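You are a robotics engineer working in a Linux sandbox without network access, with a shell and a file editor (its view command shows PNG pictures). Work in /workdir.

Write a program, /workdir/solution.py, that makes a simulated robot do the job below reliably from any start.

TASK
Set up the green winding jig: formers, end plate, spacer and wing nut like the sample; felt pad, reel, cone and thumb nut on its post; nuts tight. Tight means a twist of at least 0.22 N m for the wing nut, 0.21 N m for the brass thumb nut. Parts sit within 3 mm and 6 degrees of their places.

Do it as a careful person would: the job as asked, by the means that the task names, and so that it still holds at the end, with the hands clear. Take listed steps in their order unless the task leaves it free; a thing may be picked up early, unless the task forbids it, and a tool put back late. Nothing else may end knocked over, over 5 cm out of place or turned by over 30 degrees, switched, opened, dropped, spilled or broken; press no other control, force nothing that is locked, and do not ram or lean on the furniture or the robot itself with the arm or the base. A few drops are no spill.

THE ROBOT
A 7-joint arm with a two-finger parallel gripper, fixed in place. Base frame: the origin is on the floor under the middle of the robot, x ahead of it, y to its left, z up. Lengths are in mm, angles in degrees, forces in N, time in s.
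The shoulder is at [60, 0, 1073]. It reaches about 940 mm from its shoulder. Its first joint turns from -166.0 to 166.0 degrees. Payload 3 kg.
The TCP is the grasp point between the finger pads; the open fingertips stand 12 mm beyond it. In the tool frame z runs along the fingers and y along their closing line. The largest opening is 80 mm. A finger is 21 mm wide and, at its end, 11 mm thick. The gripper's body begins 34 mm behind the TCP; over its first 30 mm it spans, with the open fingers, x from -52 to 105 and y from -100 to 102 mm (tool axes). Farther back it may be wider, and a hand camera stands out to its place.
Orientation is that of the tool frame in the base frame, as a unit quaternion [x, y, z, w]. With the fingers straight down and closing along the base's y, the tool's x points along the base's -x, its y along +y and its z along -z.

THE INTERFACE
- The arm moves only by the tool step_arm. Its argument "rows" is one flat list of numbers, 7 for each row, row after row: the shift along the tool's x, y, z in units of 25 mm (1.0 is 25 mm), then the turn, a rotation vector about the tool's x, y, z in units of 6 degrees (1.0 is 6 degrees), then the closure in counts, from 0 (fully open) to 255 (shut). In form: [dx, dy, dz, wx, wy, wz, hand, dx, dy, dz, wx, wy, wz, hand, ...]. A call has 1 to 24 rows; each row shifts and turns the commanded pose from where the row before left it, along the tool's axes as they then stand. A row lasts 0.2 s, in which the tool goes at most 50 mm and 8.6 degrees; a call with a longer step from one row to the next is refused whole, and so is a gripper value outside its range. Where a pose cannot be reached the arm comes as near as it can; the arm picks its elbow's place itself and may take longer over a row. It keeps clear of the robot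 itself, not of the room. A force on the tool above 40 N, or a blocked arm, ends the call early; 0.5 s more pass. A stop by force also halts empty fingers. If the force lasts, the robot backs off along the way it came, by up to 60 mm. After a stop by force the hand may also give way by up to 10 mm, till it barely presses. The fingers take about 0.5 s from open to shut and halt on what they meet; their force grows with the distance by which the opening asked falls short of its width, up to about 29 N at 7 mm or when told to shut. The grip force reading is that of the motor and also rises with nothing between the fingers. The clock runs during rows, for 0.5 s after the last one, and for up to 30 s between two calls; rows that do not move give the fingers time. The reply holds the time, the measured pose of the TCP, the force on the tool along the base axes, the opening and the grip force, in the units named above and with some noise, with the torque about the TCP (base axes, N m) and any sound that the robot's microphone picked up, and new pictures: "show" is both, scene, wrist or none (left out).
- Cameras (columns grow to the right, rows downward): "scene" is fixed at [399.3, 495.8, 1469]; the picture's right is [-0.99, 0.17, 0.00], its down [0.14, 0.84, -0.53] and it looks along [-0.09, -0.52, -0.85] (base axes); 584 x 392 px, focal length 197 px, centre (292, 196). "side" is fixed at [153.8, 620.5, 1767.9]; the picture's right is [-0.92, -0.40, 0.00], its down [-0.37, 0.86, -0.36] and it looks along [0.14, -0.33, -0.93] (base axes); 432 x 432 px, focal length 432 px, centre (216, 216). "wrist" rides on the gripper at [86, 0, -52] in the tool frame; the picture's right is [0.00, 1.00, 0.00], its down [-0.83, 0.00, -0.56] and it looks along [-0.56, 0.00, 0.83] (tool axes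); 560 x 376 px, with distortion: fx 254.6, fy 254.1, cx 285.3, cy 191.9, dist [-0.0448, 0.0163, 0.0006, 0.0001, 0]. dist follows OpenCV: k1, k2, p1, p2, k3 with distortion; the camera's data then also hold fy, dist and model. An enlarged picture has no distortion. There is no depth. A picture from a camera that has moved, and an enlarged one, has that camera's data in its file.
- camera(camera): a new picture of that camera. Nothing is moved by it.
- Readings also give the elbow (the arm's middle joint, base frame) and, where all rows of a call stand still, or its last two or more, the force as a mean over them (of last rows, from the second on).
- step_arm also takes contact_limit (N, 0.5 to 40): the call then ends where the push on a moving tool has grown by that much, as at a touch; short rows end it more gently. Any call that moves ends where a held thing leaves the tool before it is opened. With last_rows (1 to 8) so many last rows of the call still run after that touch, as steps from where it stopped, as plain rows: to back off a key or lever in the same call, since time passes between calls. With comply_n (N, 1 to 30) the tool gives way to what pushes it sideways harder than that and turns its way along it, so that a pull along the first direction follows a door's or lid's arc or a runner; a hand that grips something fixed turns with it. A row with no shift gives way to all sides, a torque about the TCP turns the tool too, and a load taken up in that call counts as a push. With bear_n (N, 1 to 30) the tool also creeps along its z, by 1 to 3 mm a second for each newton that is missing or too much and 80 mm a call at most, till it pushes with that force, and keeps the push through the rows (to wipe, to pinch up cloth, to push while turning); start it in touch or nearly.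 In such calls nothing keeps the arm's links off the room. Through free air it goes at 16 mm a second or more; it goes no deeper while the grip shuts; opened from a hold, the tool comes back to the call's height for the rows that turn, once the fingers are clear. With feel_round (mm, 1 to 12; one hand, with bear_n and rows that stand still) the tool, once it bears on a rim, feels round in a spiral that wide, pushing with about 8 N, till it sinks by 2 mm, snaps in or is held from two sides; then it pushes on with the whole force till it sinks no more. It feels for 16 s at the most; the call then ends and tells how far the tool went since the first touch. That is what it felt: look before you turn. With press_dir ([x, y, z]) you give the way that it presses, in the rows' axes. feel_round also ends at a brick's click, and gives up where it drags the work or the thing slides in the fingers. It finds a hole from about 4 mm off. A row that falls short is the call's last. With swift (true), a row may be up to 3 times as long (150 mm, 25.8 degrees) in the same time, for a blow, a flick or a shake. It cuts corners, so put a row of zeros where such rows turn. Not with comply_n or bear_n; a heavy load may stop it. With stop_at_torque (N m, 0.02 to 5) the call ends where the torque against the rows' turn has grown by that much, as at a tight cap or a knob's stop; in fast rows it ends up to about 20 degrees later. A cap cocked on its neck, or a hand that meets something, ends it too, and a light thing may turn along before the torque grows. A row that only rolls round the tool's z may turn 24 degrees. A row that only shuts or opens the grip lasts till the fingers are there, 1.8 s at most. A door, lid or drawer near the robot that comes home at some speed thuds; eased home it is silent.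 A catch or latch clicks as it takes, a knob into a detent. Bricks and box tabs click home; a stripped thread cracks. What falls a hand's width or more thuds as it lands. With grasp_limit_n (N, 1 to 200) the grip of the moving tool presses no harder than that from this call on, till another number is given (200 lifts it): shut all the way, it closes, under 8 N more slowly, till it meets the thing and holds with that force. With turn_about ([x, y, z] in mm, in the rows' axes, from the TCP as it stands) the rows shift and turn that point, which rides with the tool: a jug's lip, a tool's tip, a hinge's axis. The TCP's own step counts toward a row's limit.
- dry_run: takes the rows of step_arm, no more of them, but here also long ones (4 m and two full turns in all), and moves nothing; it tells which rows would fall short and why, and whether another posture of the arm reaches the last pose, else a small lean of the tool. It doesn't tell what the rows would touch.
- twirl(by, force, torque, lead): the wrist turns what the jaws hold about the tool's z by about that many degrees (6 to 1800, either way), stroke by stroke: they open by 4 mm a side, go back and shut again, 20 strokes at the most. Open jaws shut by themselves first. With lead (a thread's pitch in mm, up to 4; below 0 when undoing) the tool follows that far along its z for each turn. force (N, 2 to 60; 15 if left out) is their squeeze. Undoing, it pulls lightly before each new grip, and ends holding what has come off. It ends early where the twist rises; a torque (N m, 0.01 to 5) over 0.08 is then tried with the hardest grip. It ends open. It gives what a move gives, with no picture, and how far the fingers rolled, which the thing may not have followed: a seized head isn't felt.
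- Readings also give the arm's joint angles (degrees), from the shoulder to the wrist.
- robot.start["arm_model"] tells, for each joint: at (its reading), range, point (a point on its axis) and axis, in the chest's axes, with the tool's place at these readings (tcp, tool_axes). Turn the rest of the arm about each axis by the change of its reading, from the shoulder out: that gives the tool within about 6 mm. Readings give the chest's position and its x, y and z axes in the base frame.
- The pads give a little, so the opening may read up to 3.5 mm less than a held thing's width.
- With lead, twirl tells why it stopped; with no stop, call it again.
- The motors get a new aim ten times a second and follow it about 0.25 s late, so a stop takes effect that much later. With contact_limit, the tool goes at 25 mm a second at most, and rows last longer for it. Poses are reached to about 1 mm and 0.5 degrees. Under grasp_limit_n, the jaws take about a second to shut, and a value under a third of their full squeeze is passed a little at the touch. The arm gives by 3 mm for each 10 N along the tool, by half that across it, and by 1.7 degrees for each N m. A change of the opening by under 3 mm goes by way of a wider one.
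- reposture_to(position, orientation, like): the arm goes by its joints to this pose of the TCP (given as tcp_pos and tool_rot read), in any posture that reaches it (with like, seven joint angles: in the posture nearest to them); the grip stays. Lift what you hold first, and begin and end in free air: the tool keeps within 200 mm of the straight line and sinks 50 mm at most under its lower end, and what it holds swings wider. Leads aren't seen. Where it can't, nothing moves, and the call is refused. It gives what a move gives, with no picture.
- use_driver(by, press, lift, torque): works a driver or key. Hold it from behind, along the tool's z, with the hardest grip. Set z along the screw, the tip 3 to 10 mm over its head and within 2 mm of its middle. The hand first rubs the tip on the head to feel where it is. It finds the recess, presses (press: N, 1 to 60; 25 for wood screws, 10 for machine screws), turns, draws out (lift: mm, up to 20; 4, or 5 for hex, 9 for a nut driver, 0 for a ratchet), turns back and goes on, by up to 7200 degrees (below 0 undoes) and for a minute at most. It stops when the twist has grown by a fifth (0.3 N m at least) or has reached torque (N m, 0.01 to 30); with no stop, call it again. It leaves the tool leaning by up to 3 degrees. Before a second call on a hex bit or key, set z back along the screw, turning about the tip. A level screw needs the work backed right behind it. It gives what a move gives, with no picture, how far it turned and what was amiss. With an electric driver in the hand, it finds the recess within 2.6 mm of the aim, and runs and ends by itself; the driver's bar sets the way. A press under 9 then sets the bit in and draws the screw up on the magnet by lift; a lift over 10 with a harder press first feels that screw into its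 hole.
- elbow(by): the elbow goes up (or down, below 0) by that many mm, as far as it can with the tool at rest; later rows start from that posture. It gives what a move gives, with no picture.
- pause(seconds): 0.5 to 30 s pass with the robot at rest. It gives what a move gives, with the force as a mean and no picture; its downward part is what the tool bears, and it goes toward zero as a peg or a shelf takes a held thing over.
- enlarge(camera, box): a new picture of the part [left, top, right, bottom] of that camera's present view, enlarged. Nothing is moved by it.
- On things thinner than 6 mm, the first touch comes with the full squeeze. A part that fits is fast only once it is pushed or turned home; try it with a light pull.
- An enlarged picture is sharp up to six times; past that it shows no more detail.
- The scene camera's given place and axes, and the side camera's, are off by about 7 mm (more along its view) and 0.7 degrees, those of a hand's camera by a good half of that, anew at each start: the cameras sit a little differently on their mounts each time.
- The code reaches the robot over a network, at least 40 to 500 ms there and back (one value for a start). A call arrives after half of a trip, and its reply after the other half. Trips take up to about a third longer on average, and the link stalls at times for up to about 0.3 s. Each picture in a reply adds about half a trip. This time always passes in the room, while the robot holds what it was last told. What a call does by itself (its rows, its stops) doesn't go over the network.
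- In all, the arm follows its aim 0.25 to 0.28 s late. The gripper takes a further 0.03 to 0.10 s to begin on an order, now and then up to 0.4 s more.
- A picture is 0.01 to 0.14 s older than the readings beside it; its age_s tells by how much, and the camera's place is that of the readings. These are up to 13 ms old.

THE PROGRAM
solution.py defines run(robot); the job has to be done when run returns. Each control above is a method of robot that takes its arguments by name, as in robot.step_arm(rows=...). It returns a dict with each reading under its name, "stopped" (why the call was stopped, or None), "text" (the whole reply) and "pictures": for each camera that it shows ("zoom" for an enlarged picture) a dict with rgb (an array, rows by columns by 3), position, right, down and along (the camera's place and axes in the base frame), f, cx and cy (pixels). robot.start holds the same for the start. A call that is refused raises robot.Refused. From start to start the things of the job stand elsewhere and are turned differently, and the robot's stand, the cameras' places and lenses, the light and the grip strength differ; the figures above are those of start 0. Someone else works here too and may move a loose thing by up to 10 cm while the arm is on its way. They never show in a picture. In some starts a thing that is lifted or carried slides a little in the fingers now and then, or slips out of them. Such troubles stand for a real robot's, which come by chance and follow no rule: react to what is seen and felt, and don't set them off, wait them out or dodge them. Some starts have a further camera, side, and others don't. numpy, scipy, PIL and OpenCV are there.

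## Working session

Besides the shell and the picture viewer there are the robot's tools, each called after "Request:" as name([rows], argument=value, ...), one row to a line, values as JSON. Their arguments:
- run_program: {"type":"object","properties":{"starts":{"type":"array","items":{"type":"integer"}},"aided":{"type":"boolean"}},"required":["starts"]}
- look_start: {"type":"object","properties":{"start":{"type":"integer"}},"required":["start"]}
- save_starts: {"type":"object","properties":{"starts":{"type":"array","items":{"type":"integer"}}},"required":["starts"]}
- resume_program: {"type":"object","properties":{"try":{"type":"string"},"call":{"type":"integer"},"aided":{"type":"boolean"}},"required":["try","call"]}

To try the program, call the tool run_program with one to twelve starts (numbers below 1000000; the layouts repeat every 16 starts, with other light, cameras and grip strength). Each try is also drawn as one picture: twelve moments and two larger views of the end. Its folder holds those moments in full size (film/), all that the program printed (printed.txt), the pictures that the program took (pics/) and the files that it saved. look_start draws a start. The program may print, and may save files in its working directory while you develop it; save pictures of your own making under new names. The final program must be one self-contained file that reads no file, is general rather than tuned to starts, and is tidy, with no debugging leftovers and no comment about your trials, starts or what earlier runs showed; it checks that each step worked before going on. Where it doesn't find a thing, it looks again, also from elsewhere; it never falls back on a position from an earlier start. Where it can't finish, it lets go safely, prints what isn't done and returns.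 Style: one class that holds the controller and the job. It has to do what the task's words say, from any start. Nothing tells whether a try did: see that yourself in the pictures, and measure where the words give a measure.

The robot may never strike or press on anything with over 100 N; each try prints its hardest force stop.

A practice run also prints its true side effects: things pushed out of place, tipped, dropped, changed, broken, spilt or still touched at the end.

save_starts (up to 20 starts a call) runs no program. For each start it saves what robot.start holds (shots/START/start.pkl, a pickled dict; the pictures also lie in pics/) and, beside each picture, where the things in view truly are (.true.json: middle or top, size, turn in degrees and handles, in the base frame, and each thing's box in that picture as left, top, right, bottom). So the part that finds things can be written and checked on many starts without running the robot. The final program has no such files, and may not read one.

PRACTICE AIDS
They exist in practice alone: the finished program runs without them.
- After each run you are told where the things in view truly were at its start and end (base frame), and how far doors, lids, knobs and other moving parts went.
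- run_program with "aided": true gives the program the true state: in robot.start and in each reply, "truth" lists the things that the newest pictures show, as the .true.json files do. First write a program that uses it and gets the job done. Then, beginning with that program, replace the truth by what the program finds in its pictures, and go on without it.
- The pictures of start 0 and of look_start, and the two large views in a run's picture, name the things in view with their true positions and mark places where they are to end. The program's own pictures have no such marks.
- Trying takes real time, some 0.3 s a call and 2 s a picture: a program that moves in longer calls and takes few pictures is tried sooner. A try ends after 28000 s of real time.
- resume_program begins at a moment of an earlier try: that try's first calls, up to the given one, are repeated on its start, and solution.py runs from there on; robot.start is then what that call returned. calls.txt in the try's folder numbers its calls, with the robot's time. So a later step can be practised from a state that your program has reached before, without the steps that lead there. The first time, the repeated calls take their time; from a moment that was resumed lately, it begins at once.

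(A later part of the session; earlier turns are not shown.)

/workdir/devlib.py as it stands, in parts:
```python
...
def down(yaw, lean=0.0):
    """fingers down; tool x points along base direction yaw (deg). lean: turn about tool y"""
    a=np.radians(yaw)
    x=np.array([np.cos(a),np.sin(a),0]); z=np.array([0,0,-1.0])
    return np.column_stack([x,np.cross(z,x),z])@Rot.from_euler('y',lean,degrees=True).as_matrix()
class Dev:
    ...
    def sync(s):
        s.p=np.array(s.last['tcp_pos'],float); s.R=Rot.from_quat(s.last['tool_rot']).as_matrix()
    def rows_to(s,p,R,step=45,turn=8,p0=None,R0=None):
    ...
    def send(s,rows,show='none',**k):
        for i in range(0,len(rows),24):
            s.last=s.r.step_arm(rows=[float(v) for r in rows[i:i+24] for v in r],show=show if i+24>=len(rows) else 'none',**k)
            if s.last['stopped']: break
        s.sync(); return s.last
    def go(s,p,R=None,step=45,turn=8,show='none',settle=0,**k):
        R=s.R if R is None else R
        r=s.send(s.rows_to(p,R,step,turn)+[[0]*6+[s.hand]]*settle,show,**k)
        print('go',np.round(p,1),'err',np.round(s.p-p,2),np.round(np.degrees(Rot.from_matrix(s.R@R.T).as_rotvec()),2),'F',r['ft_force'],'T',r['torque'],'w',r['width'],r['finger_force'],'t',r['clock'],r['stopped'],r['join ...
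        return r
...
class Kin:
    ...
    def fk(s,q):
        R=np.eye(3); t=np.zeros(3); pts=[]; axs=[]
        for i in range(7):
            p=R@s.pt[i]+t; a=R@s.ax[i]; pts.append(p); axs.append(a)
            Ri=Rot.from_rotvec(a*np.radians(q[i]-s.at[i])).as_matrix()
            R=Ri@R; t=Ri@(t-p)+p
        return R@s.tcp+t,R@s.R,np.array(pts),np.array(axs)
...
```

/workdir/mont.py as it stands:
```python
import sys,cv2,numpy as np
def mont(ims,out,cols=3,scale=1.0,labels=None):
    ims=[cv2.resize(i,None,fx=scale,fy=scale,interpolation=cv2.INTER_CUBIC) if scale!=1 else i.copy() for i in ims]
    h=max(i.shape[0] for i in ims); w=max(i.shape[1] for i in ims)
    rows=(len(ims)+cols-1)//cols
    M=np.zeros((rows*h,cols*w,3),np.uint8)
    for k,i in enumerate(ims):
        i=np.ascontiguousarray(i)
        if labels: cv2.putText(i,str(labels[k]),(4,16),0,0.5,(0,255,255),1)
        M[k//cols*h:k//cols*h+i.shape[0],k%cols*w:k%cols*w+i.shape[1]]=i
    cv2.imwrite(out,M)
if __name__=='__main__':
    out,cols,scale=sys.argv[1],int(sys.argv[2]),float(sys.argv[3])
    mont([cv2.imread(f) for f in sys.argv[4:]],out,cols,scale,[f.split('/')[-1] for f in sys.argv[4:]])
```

View /workdir/tmp/m.png

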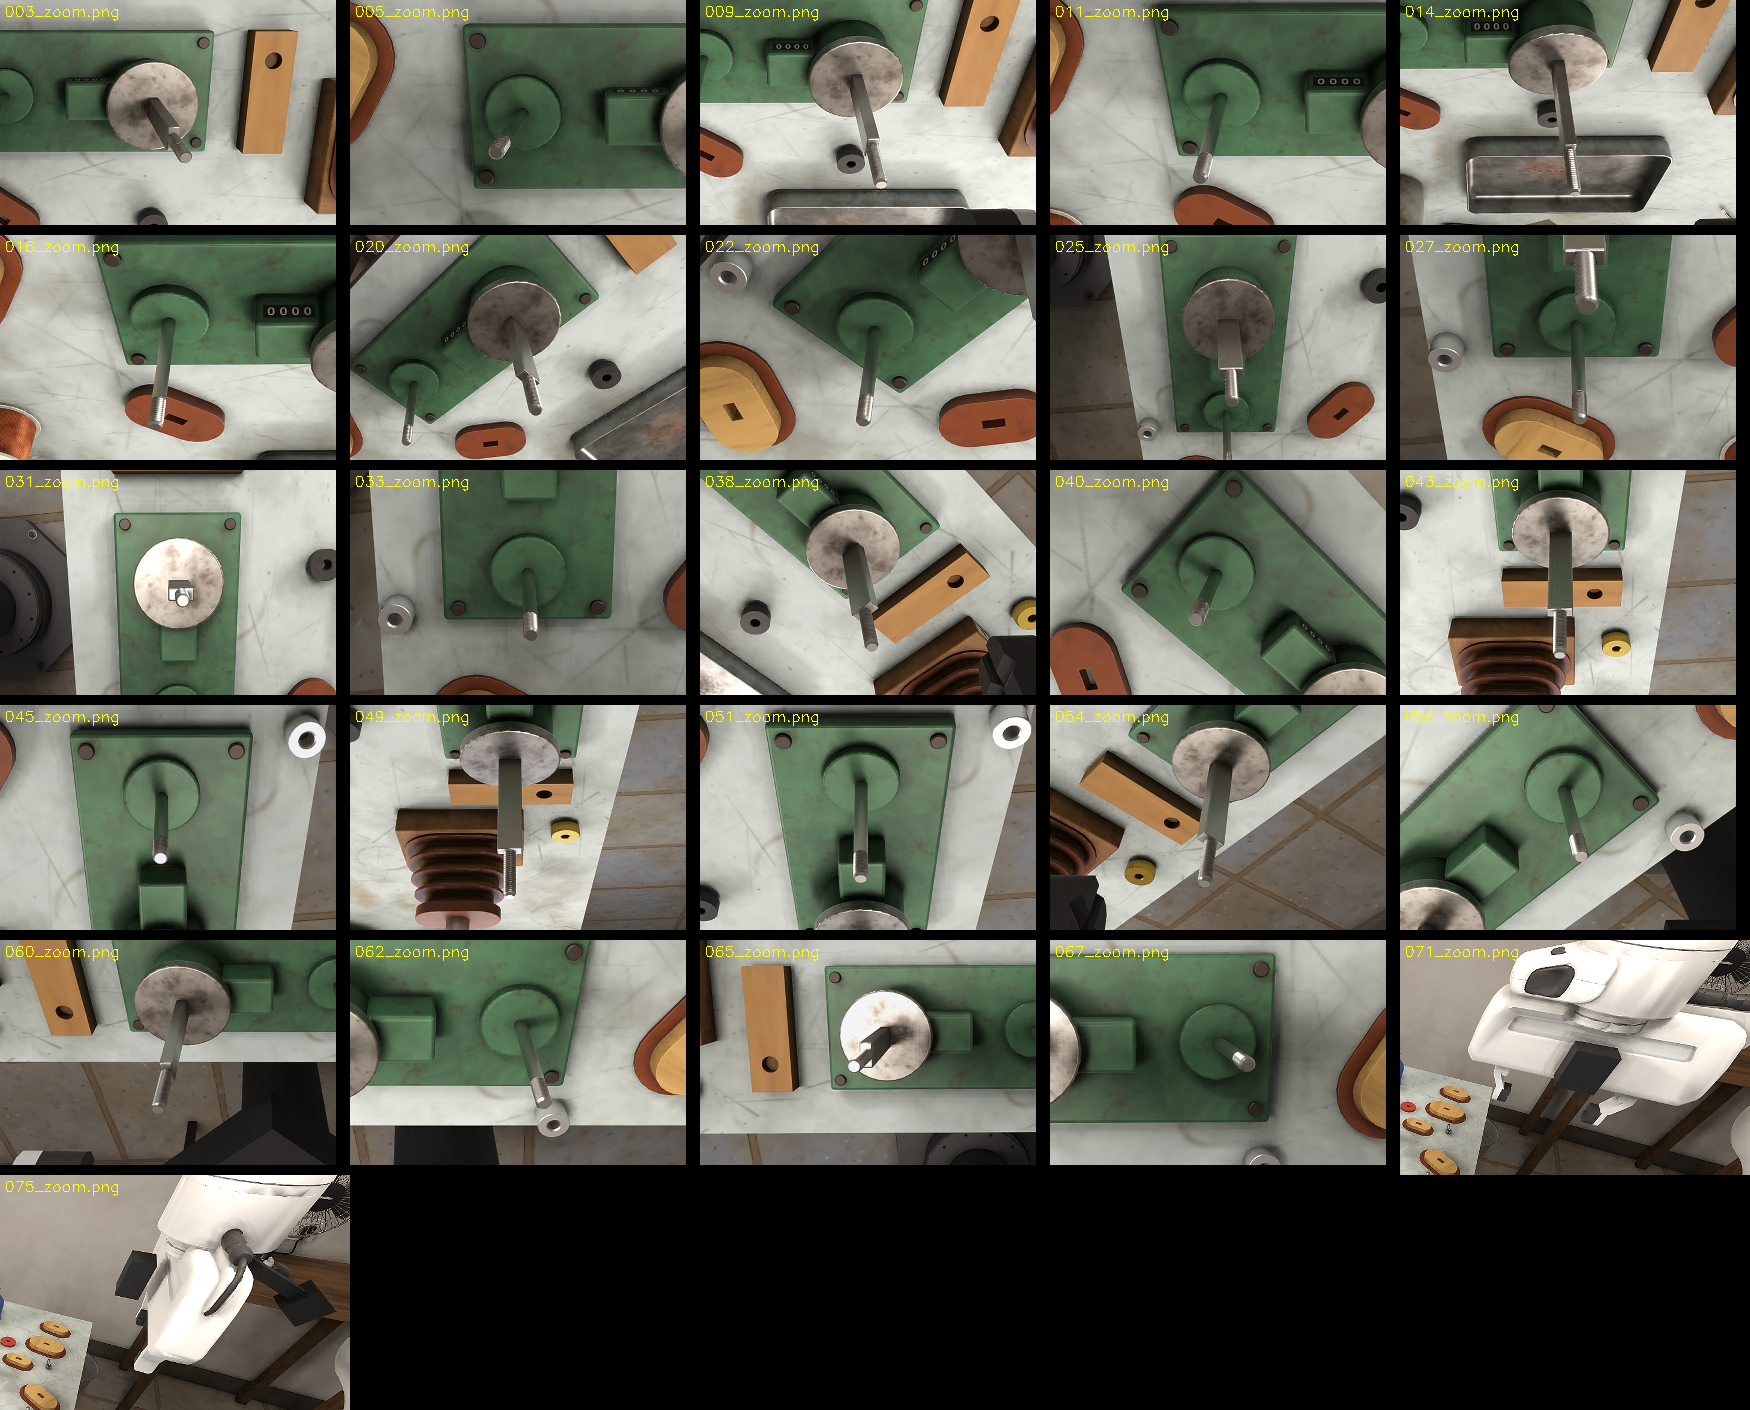

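```bash
cd /workdir; R=runs/006_start13; python3 mont.py tmp/m.png 2 1.3 $R/pics/071_zoom.png $R/pics/075_zoom.png $R/pics/049_zoom.png $R/pics/031_zoom.png; cat $R/pics/071_zoom.json $R/pics/075_zoom.json; cat $R/calls.txt | tail -12 | cut -c1-200
```

```text
{"position": [55.4, 648.3, 1310.2], "right": [-0.3046, -0.9525, 0.0], "down": [-0.6804, 0.2176, -0.6998], "along": [0.6665, -0.2132, -0.7144], "f": 498.2, "cx": -124.2, "cy": 351.3, "age_s": 0.035}{"position": [55.4, 648.3, 1310.2], "right": [-0.3046, -0.9525, 0.0], "down": [-0.6804, 0.2176, -0.6998], "along": [0.6665, -0.2132, -0.7144], "f": 498.2, "cx": -124.2, "cy": 351.3, "age_s": 0.05}58 38.4 s camera
59 38.5 s enlarge
60 38.7 s camera
61 38.9 s enlarge
62 41.9 s step_arm
63 42.0 s camera
64 42.1 s enlarge
65 42.3 s camera
66 45.5 s step_arm
67 45.5 s camera
68 45.7 s enlarge
69 45.9 s camera
```

View /workdir/tmp/m.png

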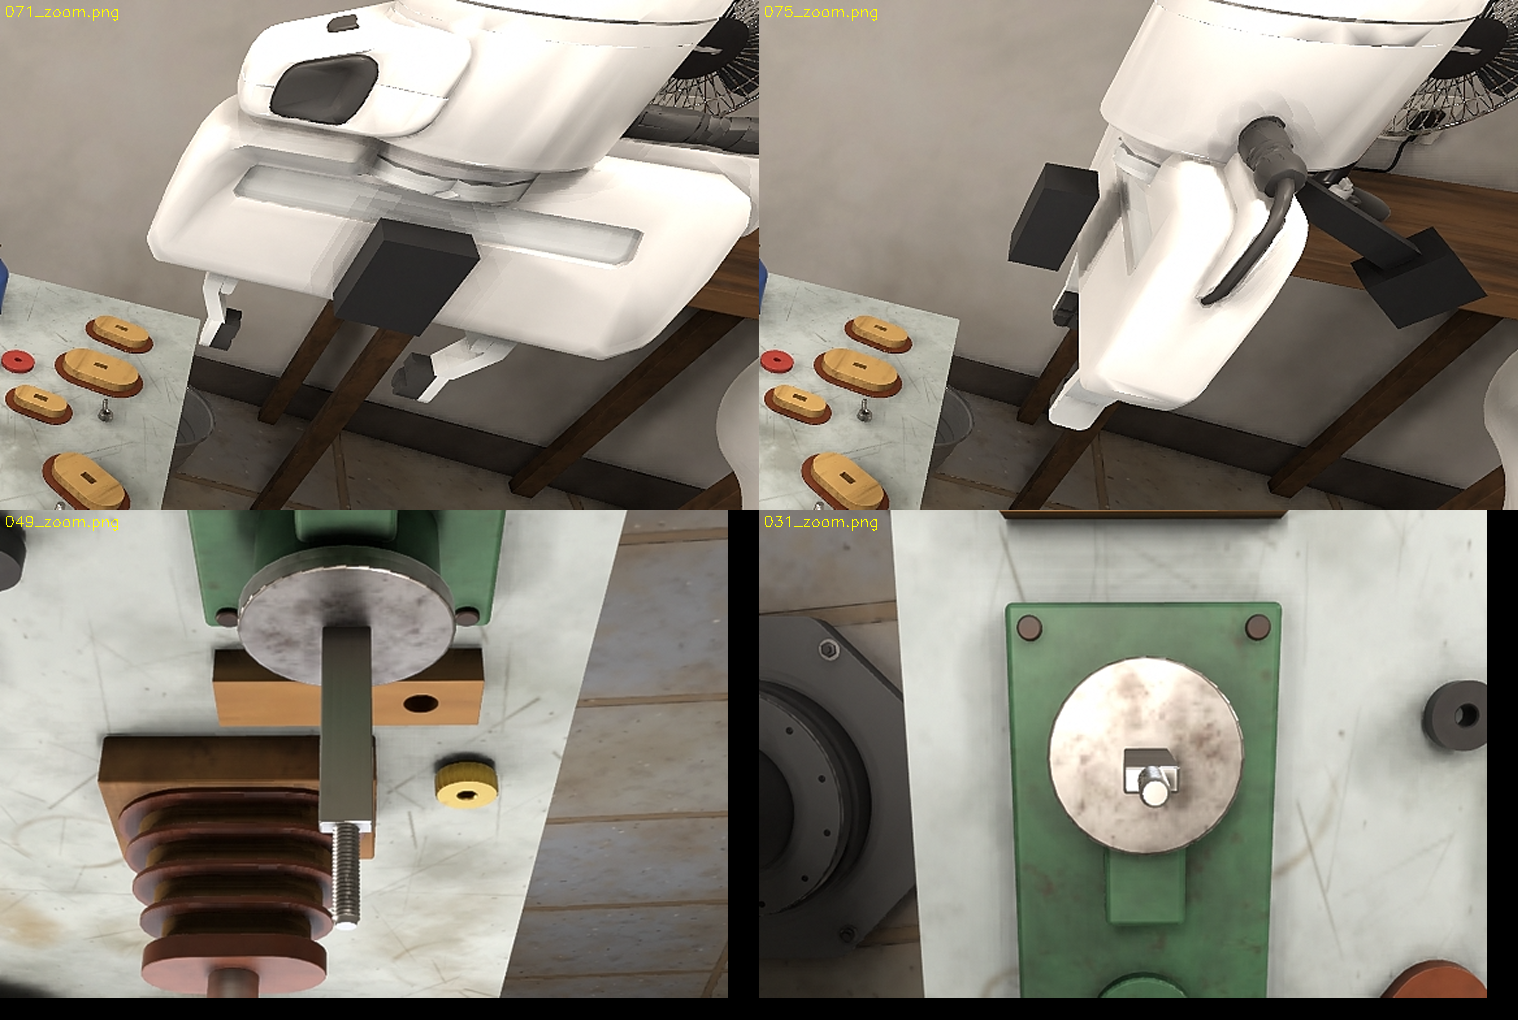

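```bash
cd /workdir; cat > fitlib.py <<'EOF'
import numpy as np, cv2, pickle
from scipy.spatial.transform import Rotation as Rot
from scipy.optimize import least_squares
from scipy.ndimage import map_coordinates
HALF=0.5
class View:
    def __init__(s,pic):
        s.rgb=pic['rgb']; s.R0=np.column_stack([pic['right'],pic['down'],pic['along']]); s.R0=Rot.from_matrix(s.R0).as_matrix()
        s.t0=np.array(pic['position'],float); s.f=np.array([pic['f'],pic.get('fy',pic['f'])]); s.c=np.array([pic['cx'],pic['cy']])
        s.dist=pic.get('dist'); s.img=cv2.GaussianBlur(np.sqrt(s.rgb.astype(np.float32)+8)*16,(0,0),0.7)
    def pose(s,m):
        return s.R0@Rot.from_rotvec(np.radians(m[3:6])).as_matrix(), s.t0+s.R0@m[:3]
    def project(s,P,m):
        R,t=s.pose(m); q=(P-t)@R; x=q[:,:2]/np.maximum(q[:,2:],1)
        if s.dist is not None:
            k1,k2,p1,p2,k3=s.dist; r2=(x*x).sum(1); a,b=x.T; g=1+k1*r2+k2*r2*r2+k3*r2**3
            x=np.column_stack([a*g+2*p1*a*b+p2*(r2+2*a*a),b*g+p1*(r2+2*b*b)+2*p2*a*b])
        return x*s.f+s.c-(m[6+(s.dist is not None)] if len(m)>6 else HALF)
def outline(a,b,r,n):
    """n points round a rounded rectangle; pts, normals"""
    if a==b==r:
        t=np.arange(n)*2*np.pi/n; N=np.column_stack([np.cos(t),np.sin(t)]); return N*r,N
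    P=[];N=[]
    for k,(sx,sy) in enumerate([(1,1),(-1,1),(-1,-1),(1,-1)]):
        c=np.array([sx*(a-r),sy*(b-r)])
        if r>3:
            t=(np.arange(n//6)+.5)/(n//6)*np.pi/2+k*np.pi/2; nn=np.column_stack([np.cos(t),np.sin(t)]); P.append(c+r*nn); N.append(nn)
        d=[c*[-1,1],c*[1,-1]][k%2]; nn=np.array([[0,1],[-1,0],[0,-1],[1,0]][k],float)
        if np.linalg.norm(d-c)>1:
            u=np.linspace(.1,.9,n//6)[:,None]; P.append(c+(d-c)*u+r*nn); N.append(np.tile(nn,(len(u),1)))
    return np.vstack(P),np.vstack(N)
def sdf(p,xy):
    x,y,a,b,r=p[:5]; q=np.abs(xy-[x,y])-[a-r,b-r]
    return np.linalg.norm(np.maximum(q,0),axis=-1)+np.minimum(q.max(-1),0)-r
def hidden(solids,P,c):
    h=np.zeros(len(P),bool); d=c-P; L=np.linalg.norm(d,axis=1); d=d/L[:,None]
    for p in solids:
        dz=np.where(np.abs(d[:,2])<1e-6,1e-6,d[:,2]); ta,tb=(p[5]+.2-P[:,2])/dz,(p[6]-.2-P[:,2])/dz
        mid=np.array([p[0],p[1],(p[5]+p[6])/2]); rad=np.linalg.norm([p[2],p[3],(p[6]-p[5])/2]); tc=((mid-P)*d).sum(1)
        t0=np.maximum.reduce([np.minimum(ta,tb),tc-rad,0*ta]); t1=np.minimum(np.maximum(ta,tb),tc+rad)
        t=t0[:,None]+(t1-t0)[:,None]*np.linspace(0,1,30)
        h|=(t1>t0)&(sdf(p,P[:,None,:2]+t[...,None]*d[:,None,:2]).min(1)<-.2)
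    return h
def edges(prisms,c):
    """prisms: (x,y,a,b,r,z0,z1,flags,n). flags t,b,s; h=hole"""
    P=[];T=[];I=[]
    for i,p in enumerate(prisms):
        x,y,a,b,r,z0,z1,fl,n=p
        o,N=outline(a,b,r,n); o=o+[x,y]
        for k,z in (('t',z1),('b',z0)):
            if k in fl: P.append(np.column_stack([o,np.full(len(o),z)])); T.append(np.column_stack([-N[:,1],N[:,0],0*N[:,0]])); I+=[(i,k)]*len(o)
        if 's' in fl:
            if a==b==r:
                v=c[:2]-[x,y]; an=np.arctan2(v[1],v[0]); da=np.arccos(min(1,r/np.linalg.norm(v)))
                S=[np.array([x,y])+r*np.array([np.cos(an+k*da),np.sin(an+k*da)]) for k in(1,-1)]
            else: S=[np.array([x+i_*a,y+j*b]) for i_ in(1,-1) for j in(1,-1)]
            for q in S:
                z=z0+(z1-z0)*np.linspace(.1,.9,n//3); P.append(np.column_stack([np.tile(q,(len(z),1)),z])); T.append(np.tile([0,0,1.],(len(z),1))); I+=[(i,'s')]*len(z)
    return np.vstack(P),np.vstack(T),I
def search(v,uv,nrm,rng):
    s=np.arange(-rng-1,rng+1.01,.5); tan=nrm[:,::-1]*[1,-1]
    prof=0
    for k in(-1.5,0,1.5):
        g=(uv+k*tan)[:,None]+s[None,:,None]*nrm[:,None]
        prof=prof+cv2.remap(v.img,g[...,0].astype(np.float32),g[...,1].astype(np.float32),cv2.INTER_LINEAR,borderMode=cv2.BORDER_REPLICATE)/3
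    G=np.linalg.norm(prof[:,2:]-prof[:,:-2],axis=2); s=s[1:-1]
    pk=(G[:,1:-1]>=G[:,2:])&(G[:,1:-1]>G[:,:-2])
    sc=np.where(pk,np.sqrt(G[:,1:-1])*np.exp(-.5*(s[1:-1]/(rng*.7))**2),0)
    i=sc.argmax(1)+1; r=np.arange(len(uv)); a,b,c=G[r,i-1],G[r,i],G[r,i+1]
    off=s[i]+.5*np.clip(.5*(a-c)/np.minimum(a-2*b+c,-1e-6),-1,1)
    return off,np.where(sc.max(1)>0,b,0)
def fit(views,build,x0,free,ranges,prior=None,verbose=True):
    """build(x,k)->(prisms,R,t,mount)"""
    x=np.array(x0,float); free=np.array(free)
    for rng in ranges:
        obs=[]
        for k,v in enumerate(views):
            pr,R,t,m=build(x,k); c=R.T@(v.pose(m)[1]-t); P,T,I=edges(pr,c)
            vis=~hidden([p for p in pr if 'h' not in p[7]],P,c)
            uv=v.project(P@R.T+t,m); tt=v.project((P+.1*T)@R.T+t,m)-uv; L=np.linalg.norm(tt,axis=1); tt/=L[:,None]+1e-9; n=tt[:,::-1]*[1,-1]
            H,W=v.rgb.shape[:2]; vis&=(uv>4).all(1)&(uv<[W-5,H-5]).all(1)
            px=v.f[0]/np.linalg.norm(c); 
            off,g=search(v,uv,n,max(2,rng*px)); vis&=g>3
            obs.append((vis,uv+off[:,None]*n,n,np.sqrt(np.minimum(g,25)/25)/np.sqrt(px),c,I,px))
        def res(y):
            xx=x.copy(); xx[free]=y; out=[]
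            for k,(v,(vis,q,n,w,c,I,px)) in enumerate(zip(views,obs)):
                pr,R,t,m=build(xx,k); P,_,_=edges(pr,c)
                out.append((((v.project(P@R.T+t,m)-q)*n).sum(1)*w)[vis])
            if prior is not None: out.append(prior(xx))
            return np.concatenate(out)
        sol=least_squares(res,x[free],loss='cauchy',f_scale=max(.3,rng/5),max_nfev=6,x_scale='jac')
        x[free]=sol.x
        if verbose: print(rng,'n',len(sol.fun),'mad',np.median(np.abs(sol.fun)).round(3))
    return x,obs
def draw(v,build,x,k,obs=None,scale=2):
    pr,R,t,m=build(x,k); c=R.T@(v.pose(m)[1]-t); P,T,I=edges(pr,c); vis=~hidden([p for p in pr if 'h' not in p[7]],P,c)
    im=cv2.resize(v.rgb[:,:,::-1],None,fx=scale,fy=scale,interpolation=cv2.INTER_CUBIC)
    for u in v.project(P@R.T+t,m)[vis]:
        if np.abs(u).max()<5000: cv2.circle(im,tuple(((u+.5)*scale*8-4).astype(int)),8,(255,0,255),-1,cv2.LINE_AA,3)
    return im
def Rz(a): return Rot.from_euler('z',a,degrees=True).as_matrix()
EOF
cat > jigfit.py <<'EOF'
from fitlib import *
from mont import mont
import sys
D='runs/006_start13/'
S=[pickle.load(open(D+'sp%d.pkl'%k,'rb')) for k in range(12)]; Pp=[pickle.load(open(D+'po%d.pkl'%k,'rb')) for k in range(12)]
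full=[View(s['full']) for s in S]; zs=[View(s['zoom']) for s in S+Pp]
# ortho
m=np.zeros(6)
ims=[]
for k in (0,5,11):
  for z in (772,):
    g=np.mgrid[-130:130:.5,-130:130:.5]; L=np.column_stack([g[1].ravel(),-g[0].ravel(),np.zeros(g[0].size)])@Rz(135).T+[300,385,z]
    uv=full[k].project(L,m).reshape(520,520,2).astype(np.float32)
    ims.append(cv2.remap(full[k].rgb[:,:,::-1].copy(),uv[...,0],uv[...,1],cv2.INTER_CUBIC))
mont(ims,'tmp/m.png')
EOF
python3 jigfit.py
```

```text
(no output)
```

View /workdir/tmp/m.png

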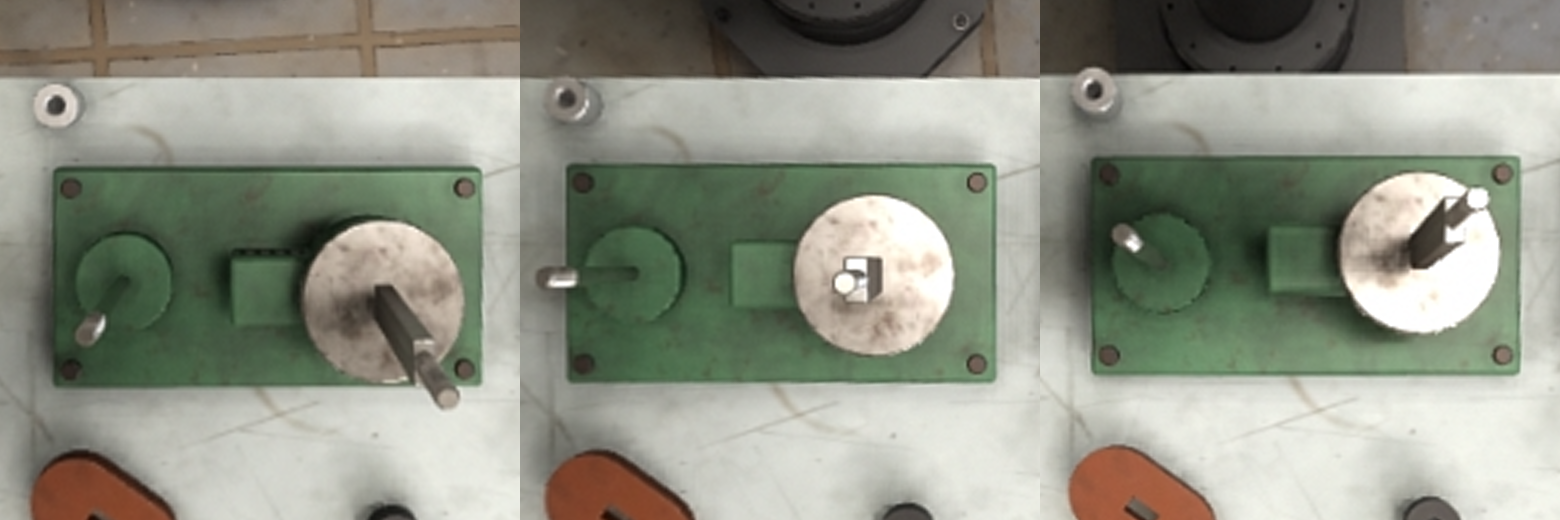

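```bash
cd /workdir; cat > jigfit.py <<'EOF'
from fitlib import *
from mont import mont
import sys
D='runs/006_start13/'
S=[pickle.load(open(D+'sp%d.pkl'%k,'rb')) for k in range(12)]; Pp=[pickle.load(open(D+'po%d.pkl'%k,'rb')) for k in range(12)]
full=[View(s['full']) for s in S]; zs=[View(s['zoom']) for s in S+Pp]
c0=np.array([300,385,0])+Rz(135)@[0,-5,0]+Rz(135)@[2,0,0]
P0=dict(x=c0[0],y=c0[1],yaw=135,z=760,m0=0,m1=0,m2=0,m3=0,m4=0,m5=0,h0=.5,h1=.5,a=107,b=54,h=12,ba=98.5,bb=45.3,br=4.6,bh=14,sx=47,sy=0,fr=35,fz=50,fz0=43,px=-72,py=0,dr=23,dz=18,bw=4.3,bl=8,bz=118,tz=148,tr=3.9,pr=4,pz=100,cx0=-15,cw=15,ch=36,hr=28)
N=list(P0)
def build(x,k):
    p=type('P',(),dict(zip(N,x)))
    pr=[(0,0,p.a,p.b,0,0,p.h,'t',60)]+[(i*p.ba,j*p.bb,p.br,p.br,p.br,p.h,p.bh,'t',16) for i in(1,-1) for j in(1,-1)]
    pr+=[(p.sx,p.sy,p.fr,p.fr,p.fr,p.fz0,p.fz,'tb',48),(p.sx,p.sy,p.hr,p.hr,p.hr,p.h,p.fz0,'',6),(p.px,p.py,p.dr,p.dr,p.dr,p.h,p.dz,'t',36),
     (p.sx,p.sy,p.bw,p.bl,0,p.fz,p.bz,'tbs',24),(p.sx,p.sy,p.tr,p.tr,p.tr,p.bz,p.tz,'ts',24),(p.px,p.py,p.pr,p.pr,p.pr,p.dz,p.pz,'ts',24),(p.cx0+20,0,20,p.cw,0,p.h,p.ch,'',6)]
    return pr,Rz(p.yaw),np.array([p.x,p.y,p.z]),x[4:12]
ix=lambda s:[N.index(n) for n in s.split()]
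def only(keep):
    def b(x,k):
        pr,R,t,m=build(x,k); return [q if i in keep else q[:7]+('',6) for i,q in enumerate(pr)],R,t,m
    return b
if __name__=='__main__':
  x=np.array(list(P0.values()),float)
  x,obs=fit(full,only(range(5)),x,ix('x y yaw m0 m1 m2 m3 m4 m5'),[9,7,5,3,2])
  x,obs=fit(full+zs,only(range(5)),x,ix('x y yaw m0 m1 m2 m3 m4 m5 a b h ba bb br bh h0 h1'),[2,1.5,1])
  print({n:round(float(v),2) for n,v in zip(N,x)})
  pickle.dump(x,open('tmp/jx.pkl','wb'))
  mont([draw(zs[k],build,x,k,scale=1) for k in (2,5,8,10,14,20)],'tmp/m.png')
EOF
time python3 jigfit.py
```

```text
9 n 1174 mad 1.094
7 n 1172 mad 0.958
5 n 1173 mad 0.692
3 n 1163 mad 0.6
2 n 1156 mad 0.582
2 n 2377 mad 0.311
1.5 n 2382 mad 0.296
1 n 2375 mad 0.27
{'x': 301.77, 'y': 391.38, 'yaw': 134.53, 'z': 760.0, 'm0': -1.37, 'm1': -3.76, 'm2': -3.86, 'm3': -0.14, 'm4': 0.1, 'm5': 0.51, 'h0': 0.84, 'h1': 0.61, 'a': 108.19, 'b': 55.22, 'h': 11.85, 'ba': 98.74, 'bb': 45.51, 'br': 5.25, 'bh': 14.39, 'sx': 47.0, 'sy': 0.0, 'fr': 35.0, 'fz': 50.0, 'fz0': 43.0, 'px': -72.0, 'py': 0.0, 'dr': 23.0, 'dz': 18.0, 'bw': 4.3, 'bl': 8.0, 'bz': 118.0, 'tz': 148.0, 'tr': 3.9, 'pr': 4.0, 'pz': 100.0, 'cx0': -15.0, 'cw': 15.0, 'ch': 36.0, 'hr': 28.0}
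real	0m34.369s
user	0m37.650s
sys	0m0.327s
```

View /workdir/tmp/m.png

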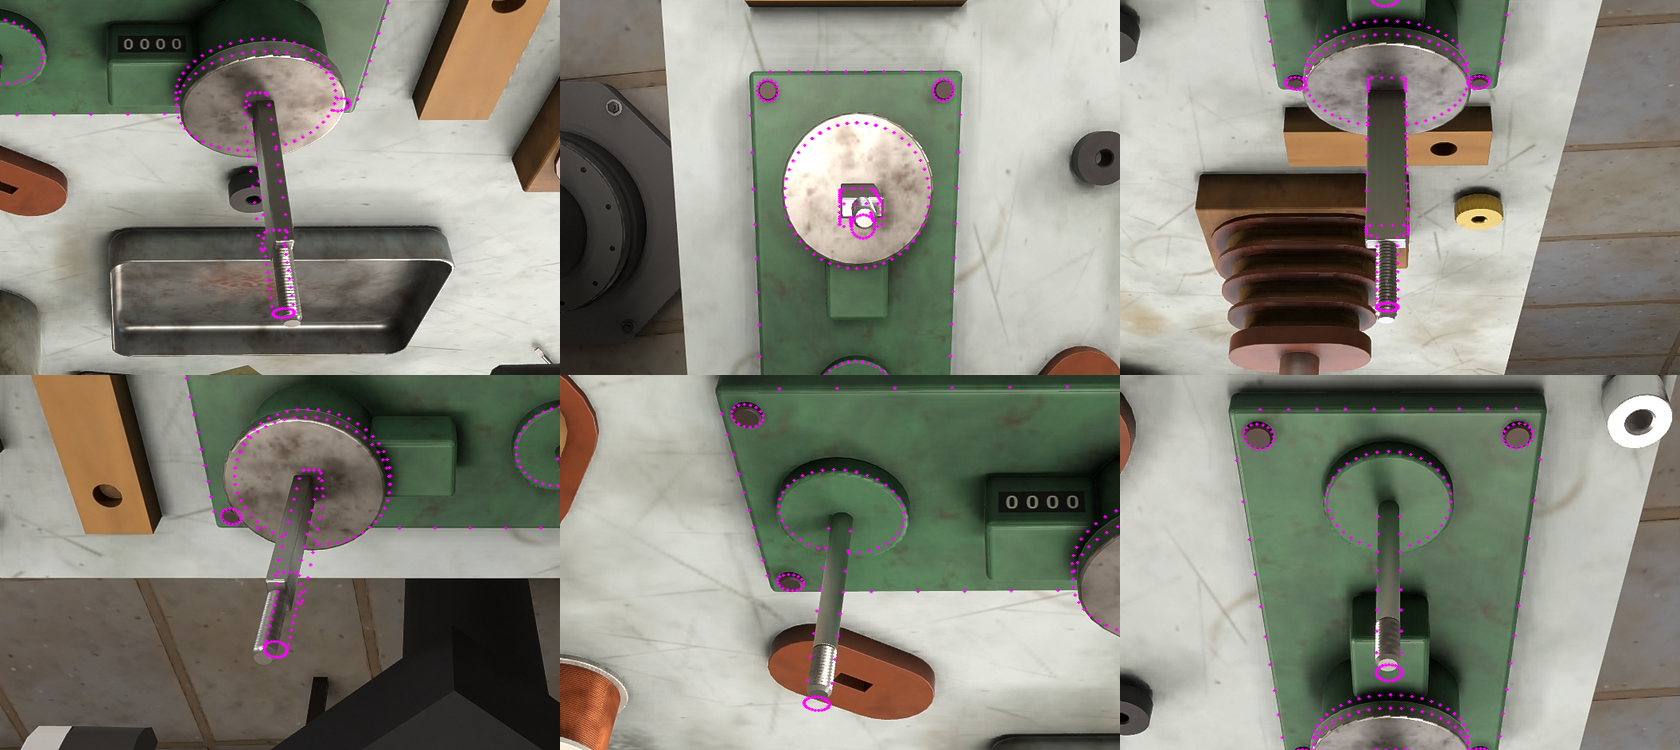

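```bash
cd /workdir; cat > jigfit2.py <<'EOF'
from jigfit import *
x=pickle.load(open('tmp/jx.pkl','rb'))
for n,v in dict(sx=50,fz=54,fz0=46,bz=122,tz=153,pz=96,tr=3.8).items(): x[N.index(n)]=v
x,obs=fit(zs,build,x,ix('sx sy fr fz fz0 px py dr dz bz tz pz'),[3,2,1.5])
fr=ix('x y yaw m0 m1 m2 m3 m4 m5 a b h ba bb br bh h0 sx sy fr fz fz0 px py dr dz bz tz pz bw bl tr pr')
x,obs=fit(zs,build,x,fr,[1.5,1,.7,.7])
print({n:round(float(v),2) for n,v in zip(N,x)})
pickle.dump(x,open('tmp/jx2.pkl','wb'))
mont([draw(zs[k],build,x,k,scale=1.5) for k in (2,5,8,20)],'tmp/m.png',2)
EOF
export OMP_NUM_THREADS=1 OPENBLAS_NUM_THREADS=1; time python3 jigfit2.py
```

```text
3 n 4384 mad 0.476
2 n 4368 mad 0.395
1.5 n 4296 mad 0.333
1.5 n 4286 mad 0.268
1 n 4226 mad 0.238
0.7 n 4202 mad 0.236
0.7 n 4189 mad 0.235
{'x': 301.74, 'y': 391.29, 'yaw': 135.01, 'z': 760.0, 'm0': -2.36, 'm1': -3.86, 'm2': 0.97, 'm3': -0.15, 'm4': 0.28, 'm5': 0.05, 'h0': 0.76, 'h1': 0.61, 'a': 106.63, 'b': 54.4, 'h': 12.1, 'ba': 97.36, 'bb': 44.94, 'br': 5.24, 'bh': 14.02, 'sx': 49.44, 'sy': 0.05, 'fr': 35.69, 'fz': 52.77, 'fz0': 44.46, 'px': -70.47, 'py': 0.03, 'dr': 23.84, 'dz': 20.18, 'bw': 3.75, 'bl': 7.8, 'bz': 120.79, 'tz': 150.8, 'tr': 3.7, 'pr': 3.9, 'pz': 94.42, 'cx0': -15.0, 'cw': 15.0, 'ch': 36.0, 'hr': 28.0}
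real	1m4.143s
user	1m3.181s
sys	0m0.237s
```

View /workdir/tmp/m.png

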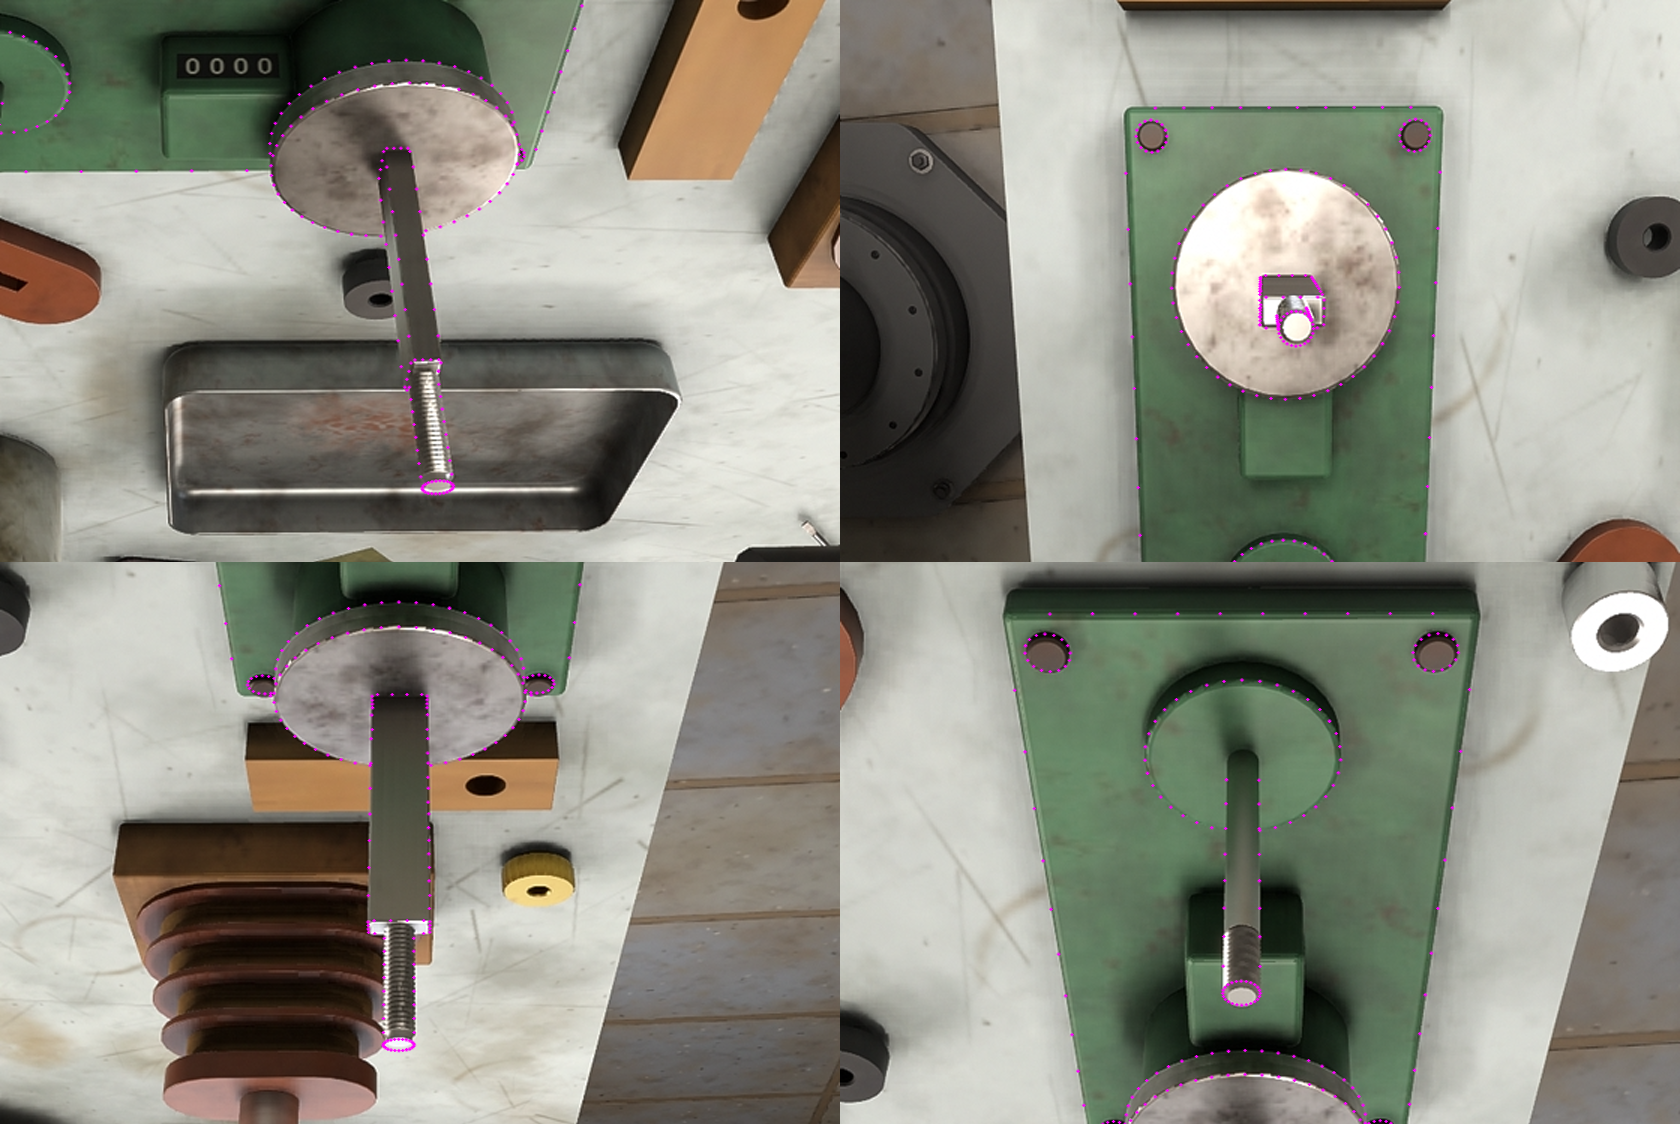

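```bash
cd /workdir; cat > solution.py <<'EOF'
import sys; sys.path.insert(0,'/workdir')
from devlib import *
def run(robot):
    log=open('log.txt','w')
    def P(*a): print(*a,file=log,flush=True)
    d=Dev(robot); K=Kin(robot.start)
    cp,cR=d.p.copy(),d.R.copy()
    def go(p,R,n=0,**k):
        nonlocal cp,cR
        r=d.send(d.rows_to(np.array(p,float),R,p0=cp,R0=cR)+[[0]*6+[d.hand]]*n,**k); cp,cR=np.array(p,float),R
        f=K.fk(r['joint angles'])
        P(np.round(cp,2),'err',np.round(d.p-cp,2),np.round(np.degrees(Rot.from_matrix(d.R@cR.T).as_rotvec()),2),'fk',np.round(f[0]-d.p,1),r['ft_force'],r['clock'],r['joint angles'],r['stopped'])
        return r
    t=np.array([261,423,990.]); R=down(225)
    go(t,R); go(t,R); go(t,R,3); go(t,R)
    for i in range(4): go(cp-(d.p-t),R)
    for i in range(5): go(cp+[.2,0,0],R)
    for i in range(5): go(cp+[-.2,0,0],R)
    for i in range(4): go(cp+[0,0,-5],R)
    for i in range(4): go(cp,down(225+45*(i+1)))
    go([600,200,900],down(200)); go([600,200,900],down(200)); go([750,0,900],down(200))
    for h in (30,60,100,150,200,230,255,200,100,0):
        d.hand=h; r=d.send([[0]*6+[h]]); P(h,r['width'],r['finger_force'],r['clock'])
    P(r['text']); P(r.keys())
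    r=robot.dry_run(rows=[-8,0,0,0,0,0,0]); P(r)
    p,R=np.array([261,423,905.]),down(225)
    r=robot.reposture_to(position=[261,423,1000],orientation=list(Rot.from_matrix(R).as_quat()),like=[60,0,0,130,0,50,15]); P(r['text'])
    d.last=r; d.sync(); cp,cR=np.array([261,423,1000.]),R
    go(cp,cR)
    d.hand=255; go(cp,cR)
    # touch post, faceplate, table
    c=np.array([301.74,391.29,760]); J=Rot.from_euler('z',135,degrees=True).as_matrix()
    for loc,z in (([49.5,0],151),([-70.5,0],94.4),([-160,-60],0)):
        q=c+J@[loc[0],loc[1],0]; R=down(315)
        go([cp[0],cp[1],1000],cR); go([q[0],q[1],1000],R); go(q+[0,0,z+12+5],R)
        r=d.send(d.rows_to(q+[0,0,z+12-5],R,step=.5,p0=cp,R0=cR),contact_limit=2); P('touch',d.p-c,r['text'])
        cp,cR=d.p.copy(),d.R.copy()
        r=robot.pause(seconds=1); P(r['tcp_pos'],r['ft_force'])
    go([cp[0],cp[1],1000],cR)
EOF
```

```text
(no output)
```

Request:
run_program(starts=[13])

```text
start 13: the program ran to its end; ended at 82 s after 59 calls; force stops 0; side effects: none; picture: runs/007_start13/film.png
truly, at the start (base frame, mm): largest former middle [599.0, 107.0, 767.0], turned -51.0 degrees; large former middle [429.0, 237.0, 767.0], turned 104.0 degrees; small former middle [665.0, 29.0, 767.0], turned -58.0 degrees; smallest former middle [566.0, 217.0, 767.0], turned -50.0 degrees; end plate middle [448.0, 420.0, 765.0], turned 9.0 degrees; aluminium spacer middle [315.0, 256.0, 768.0], turned 38.0 degrees; red felt pad middle [652.0, 199.0, 764.0], turned -45.0 degrees; copper reel middle [556.0, 334.0, 782.0], turned -138.0 degrees; black cone middle [350.0, 527.0, 768.0], turned 57.0 degrees; wing nut middle [522.0, 148.0, 768.0], turned 157.0 degrees; brass thumb nut middle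 [91.0, 525.0, 767.0], turned 105.0 degrees; cone holder middle [191.0, 502.0, 768.0], turned 45.0 degrees; sample former set middle [159.0, 605.0, 823.0], turned -45.0 degrees
truly, at the end (base frame, mm): largest former middle [599.0, 107.0, 767.0], turned -51.0 degrees; large former middle [429.0, 237.0, 767.0], turned 104.0 degrees; small former middle [665.0, 29.0, 767.0], turned -58.0 degrees; smallest former middle [566.0, 217.0, 767.0], turned -50.0 degrees; end plate middle [448.0, 420.0, 765.0], turned 9.0 degrees; aluminium spacer middle [315.0, 256.0, 768.0], turned 38.0 degrees; red felt pad middle [652.0, 199.0, 764.0], turned -45.0 degrees; copper reel middle [556.0, 334.0, 782.0], turned -138.0 degrees; black cone middle [350.0, 527.0, 768.0], turned 57.0 degrees; wing nut middle [522.0, 148.0, 768.0], turned 157.0 degrees; brass thumb nut middle [91.0, 525.0, 767.0], turned 105.0 degrees; plastic tub middle [608.0, 523.0, 803.0], turned 135.0 degrees; parts tray middle [424.0, 636.0, 772.0], turned 135.0 degrees; cone holder middle [191.0, 502.0, 768.0], turned 45.0 degrees; oil can middle [810.0, 187.0, 853.0], turned 155.0 degrees; rewound fan stator middle [813.0, 389.0, 837.0], turned -155.0 degrees
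```

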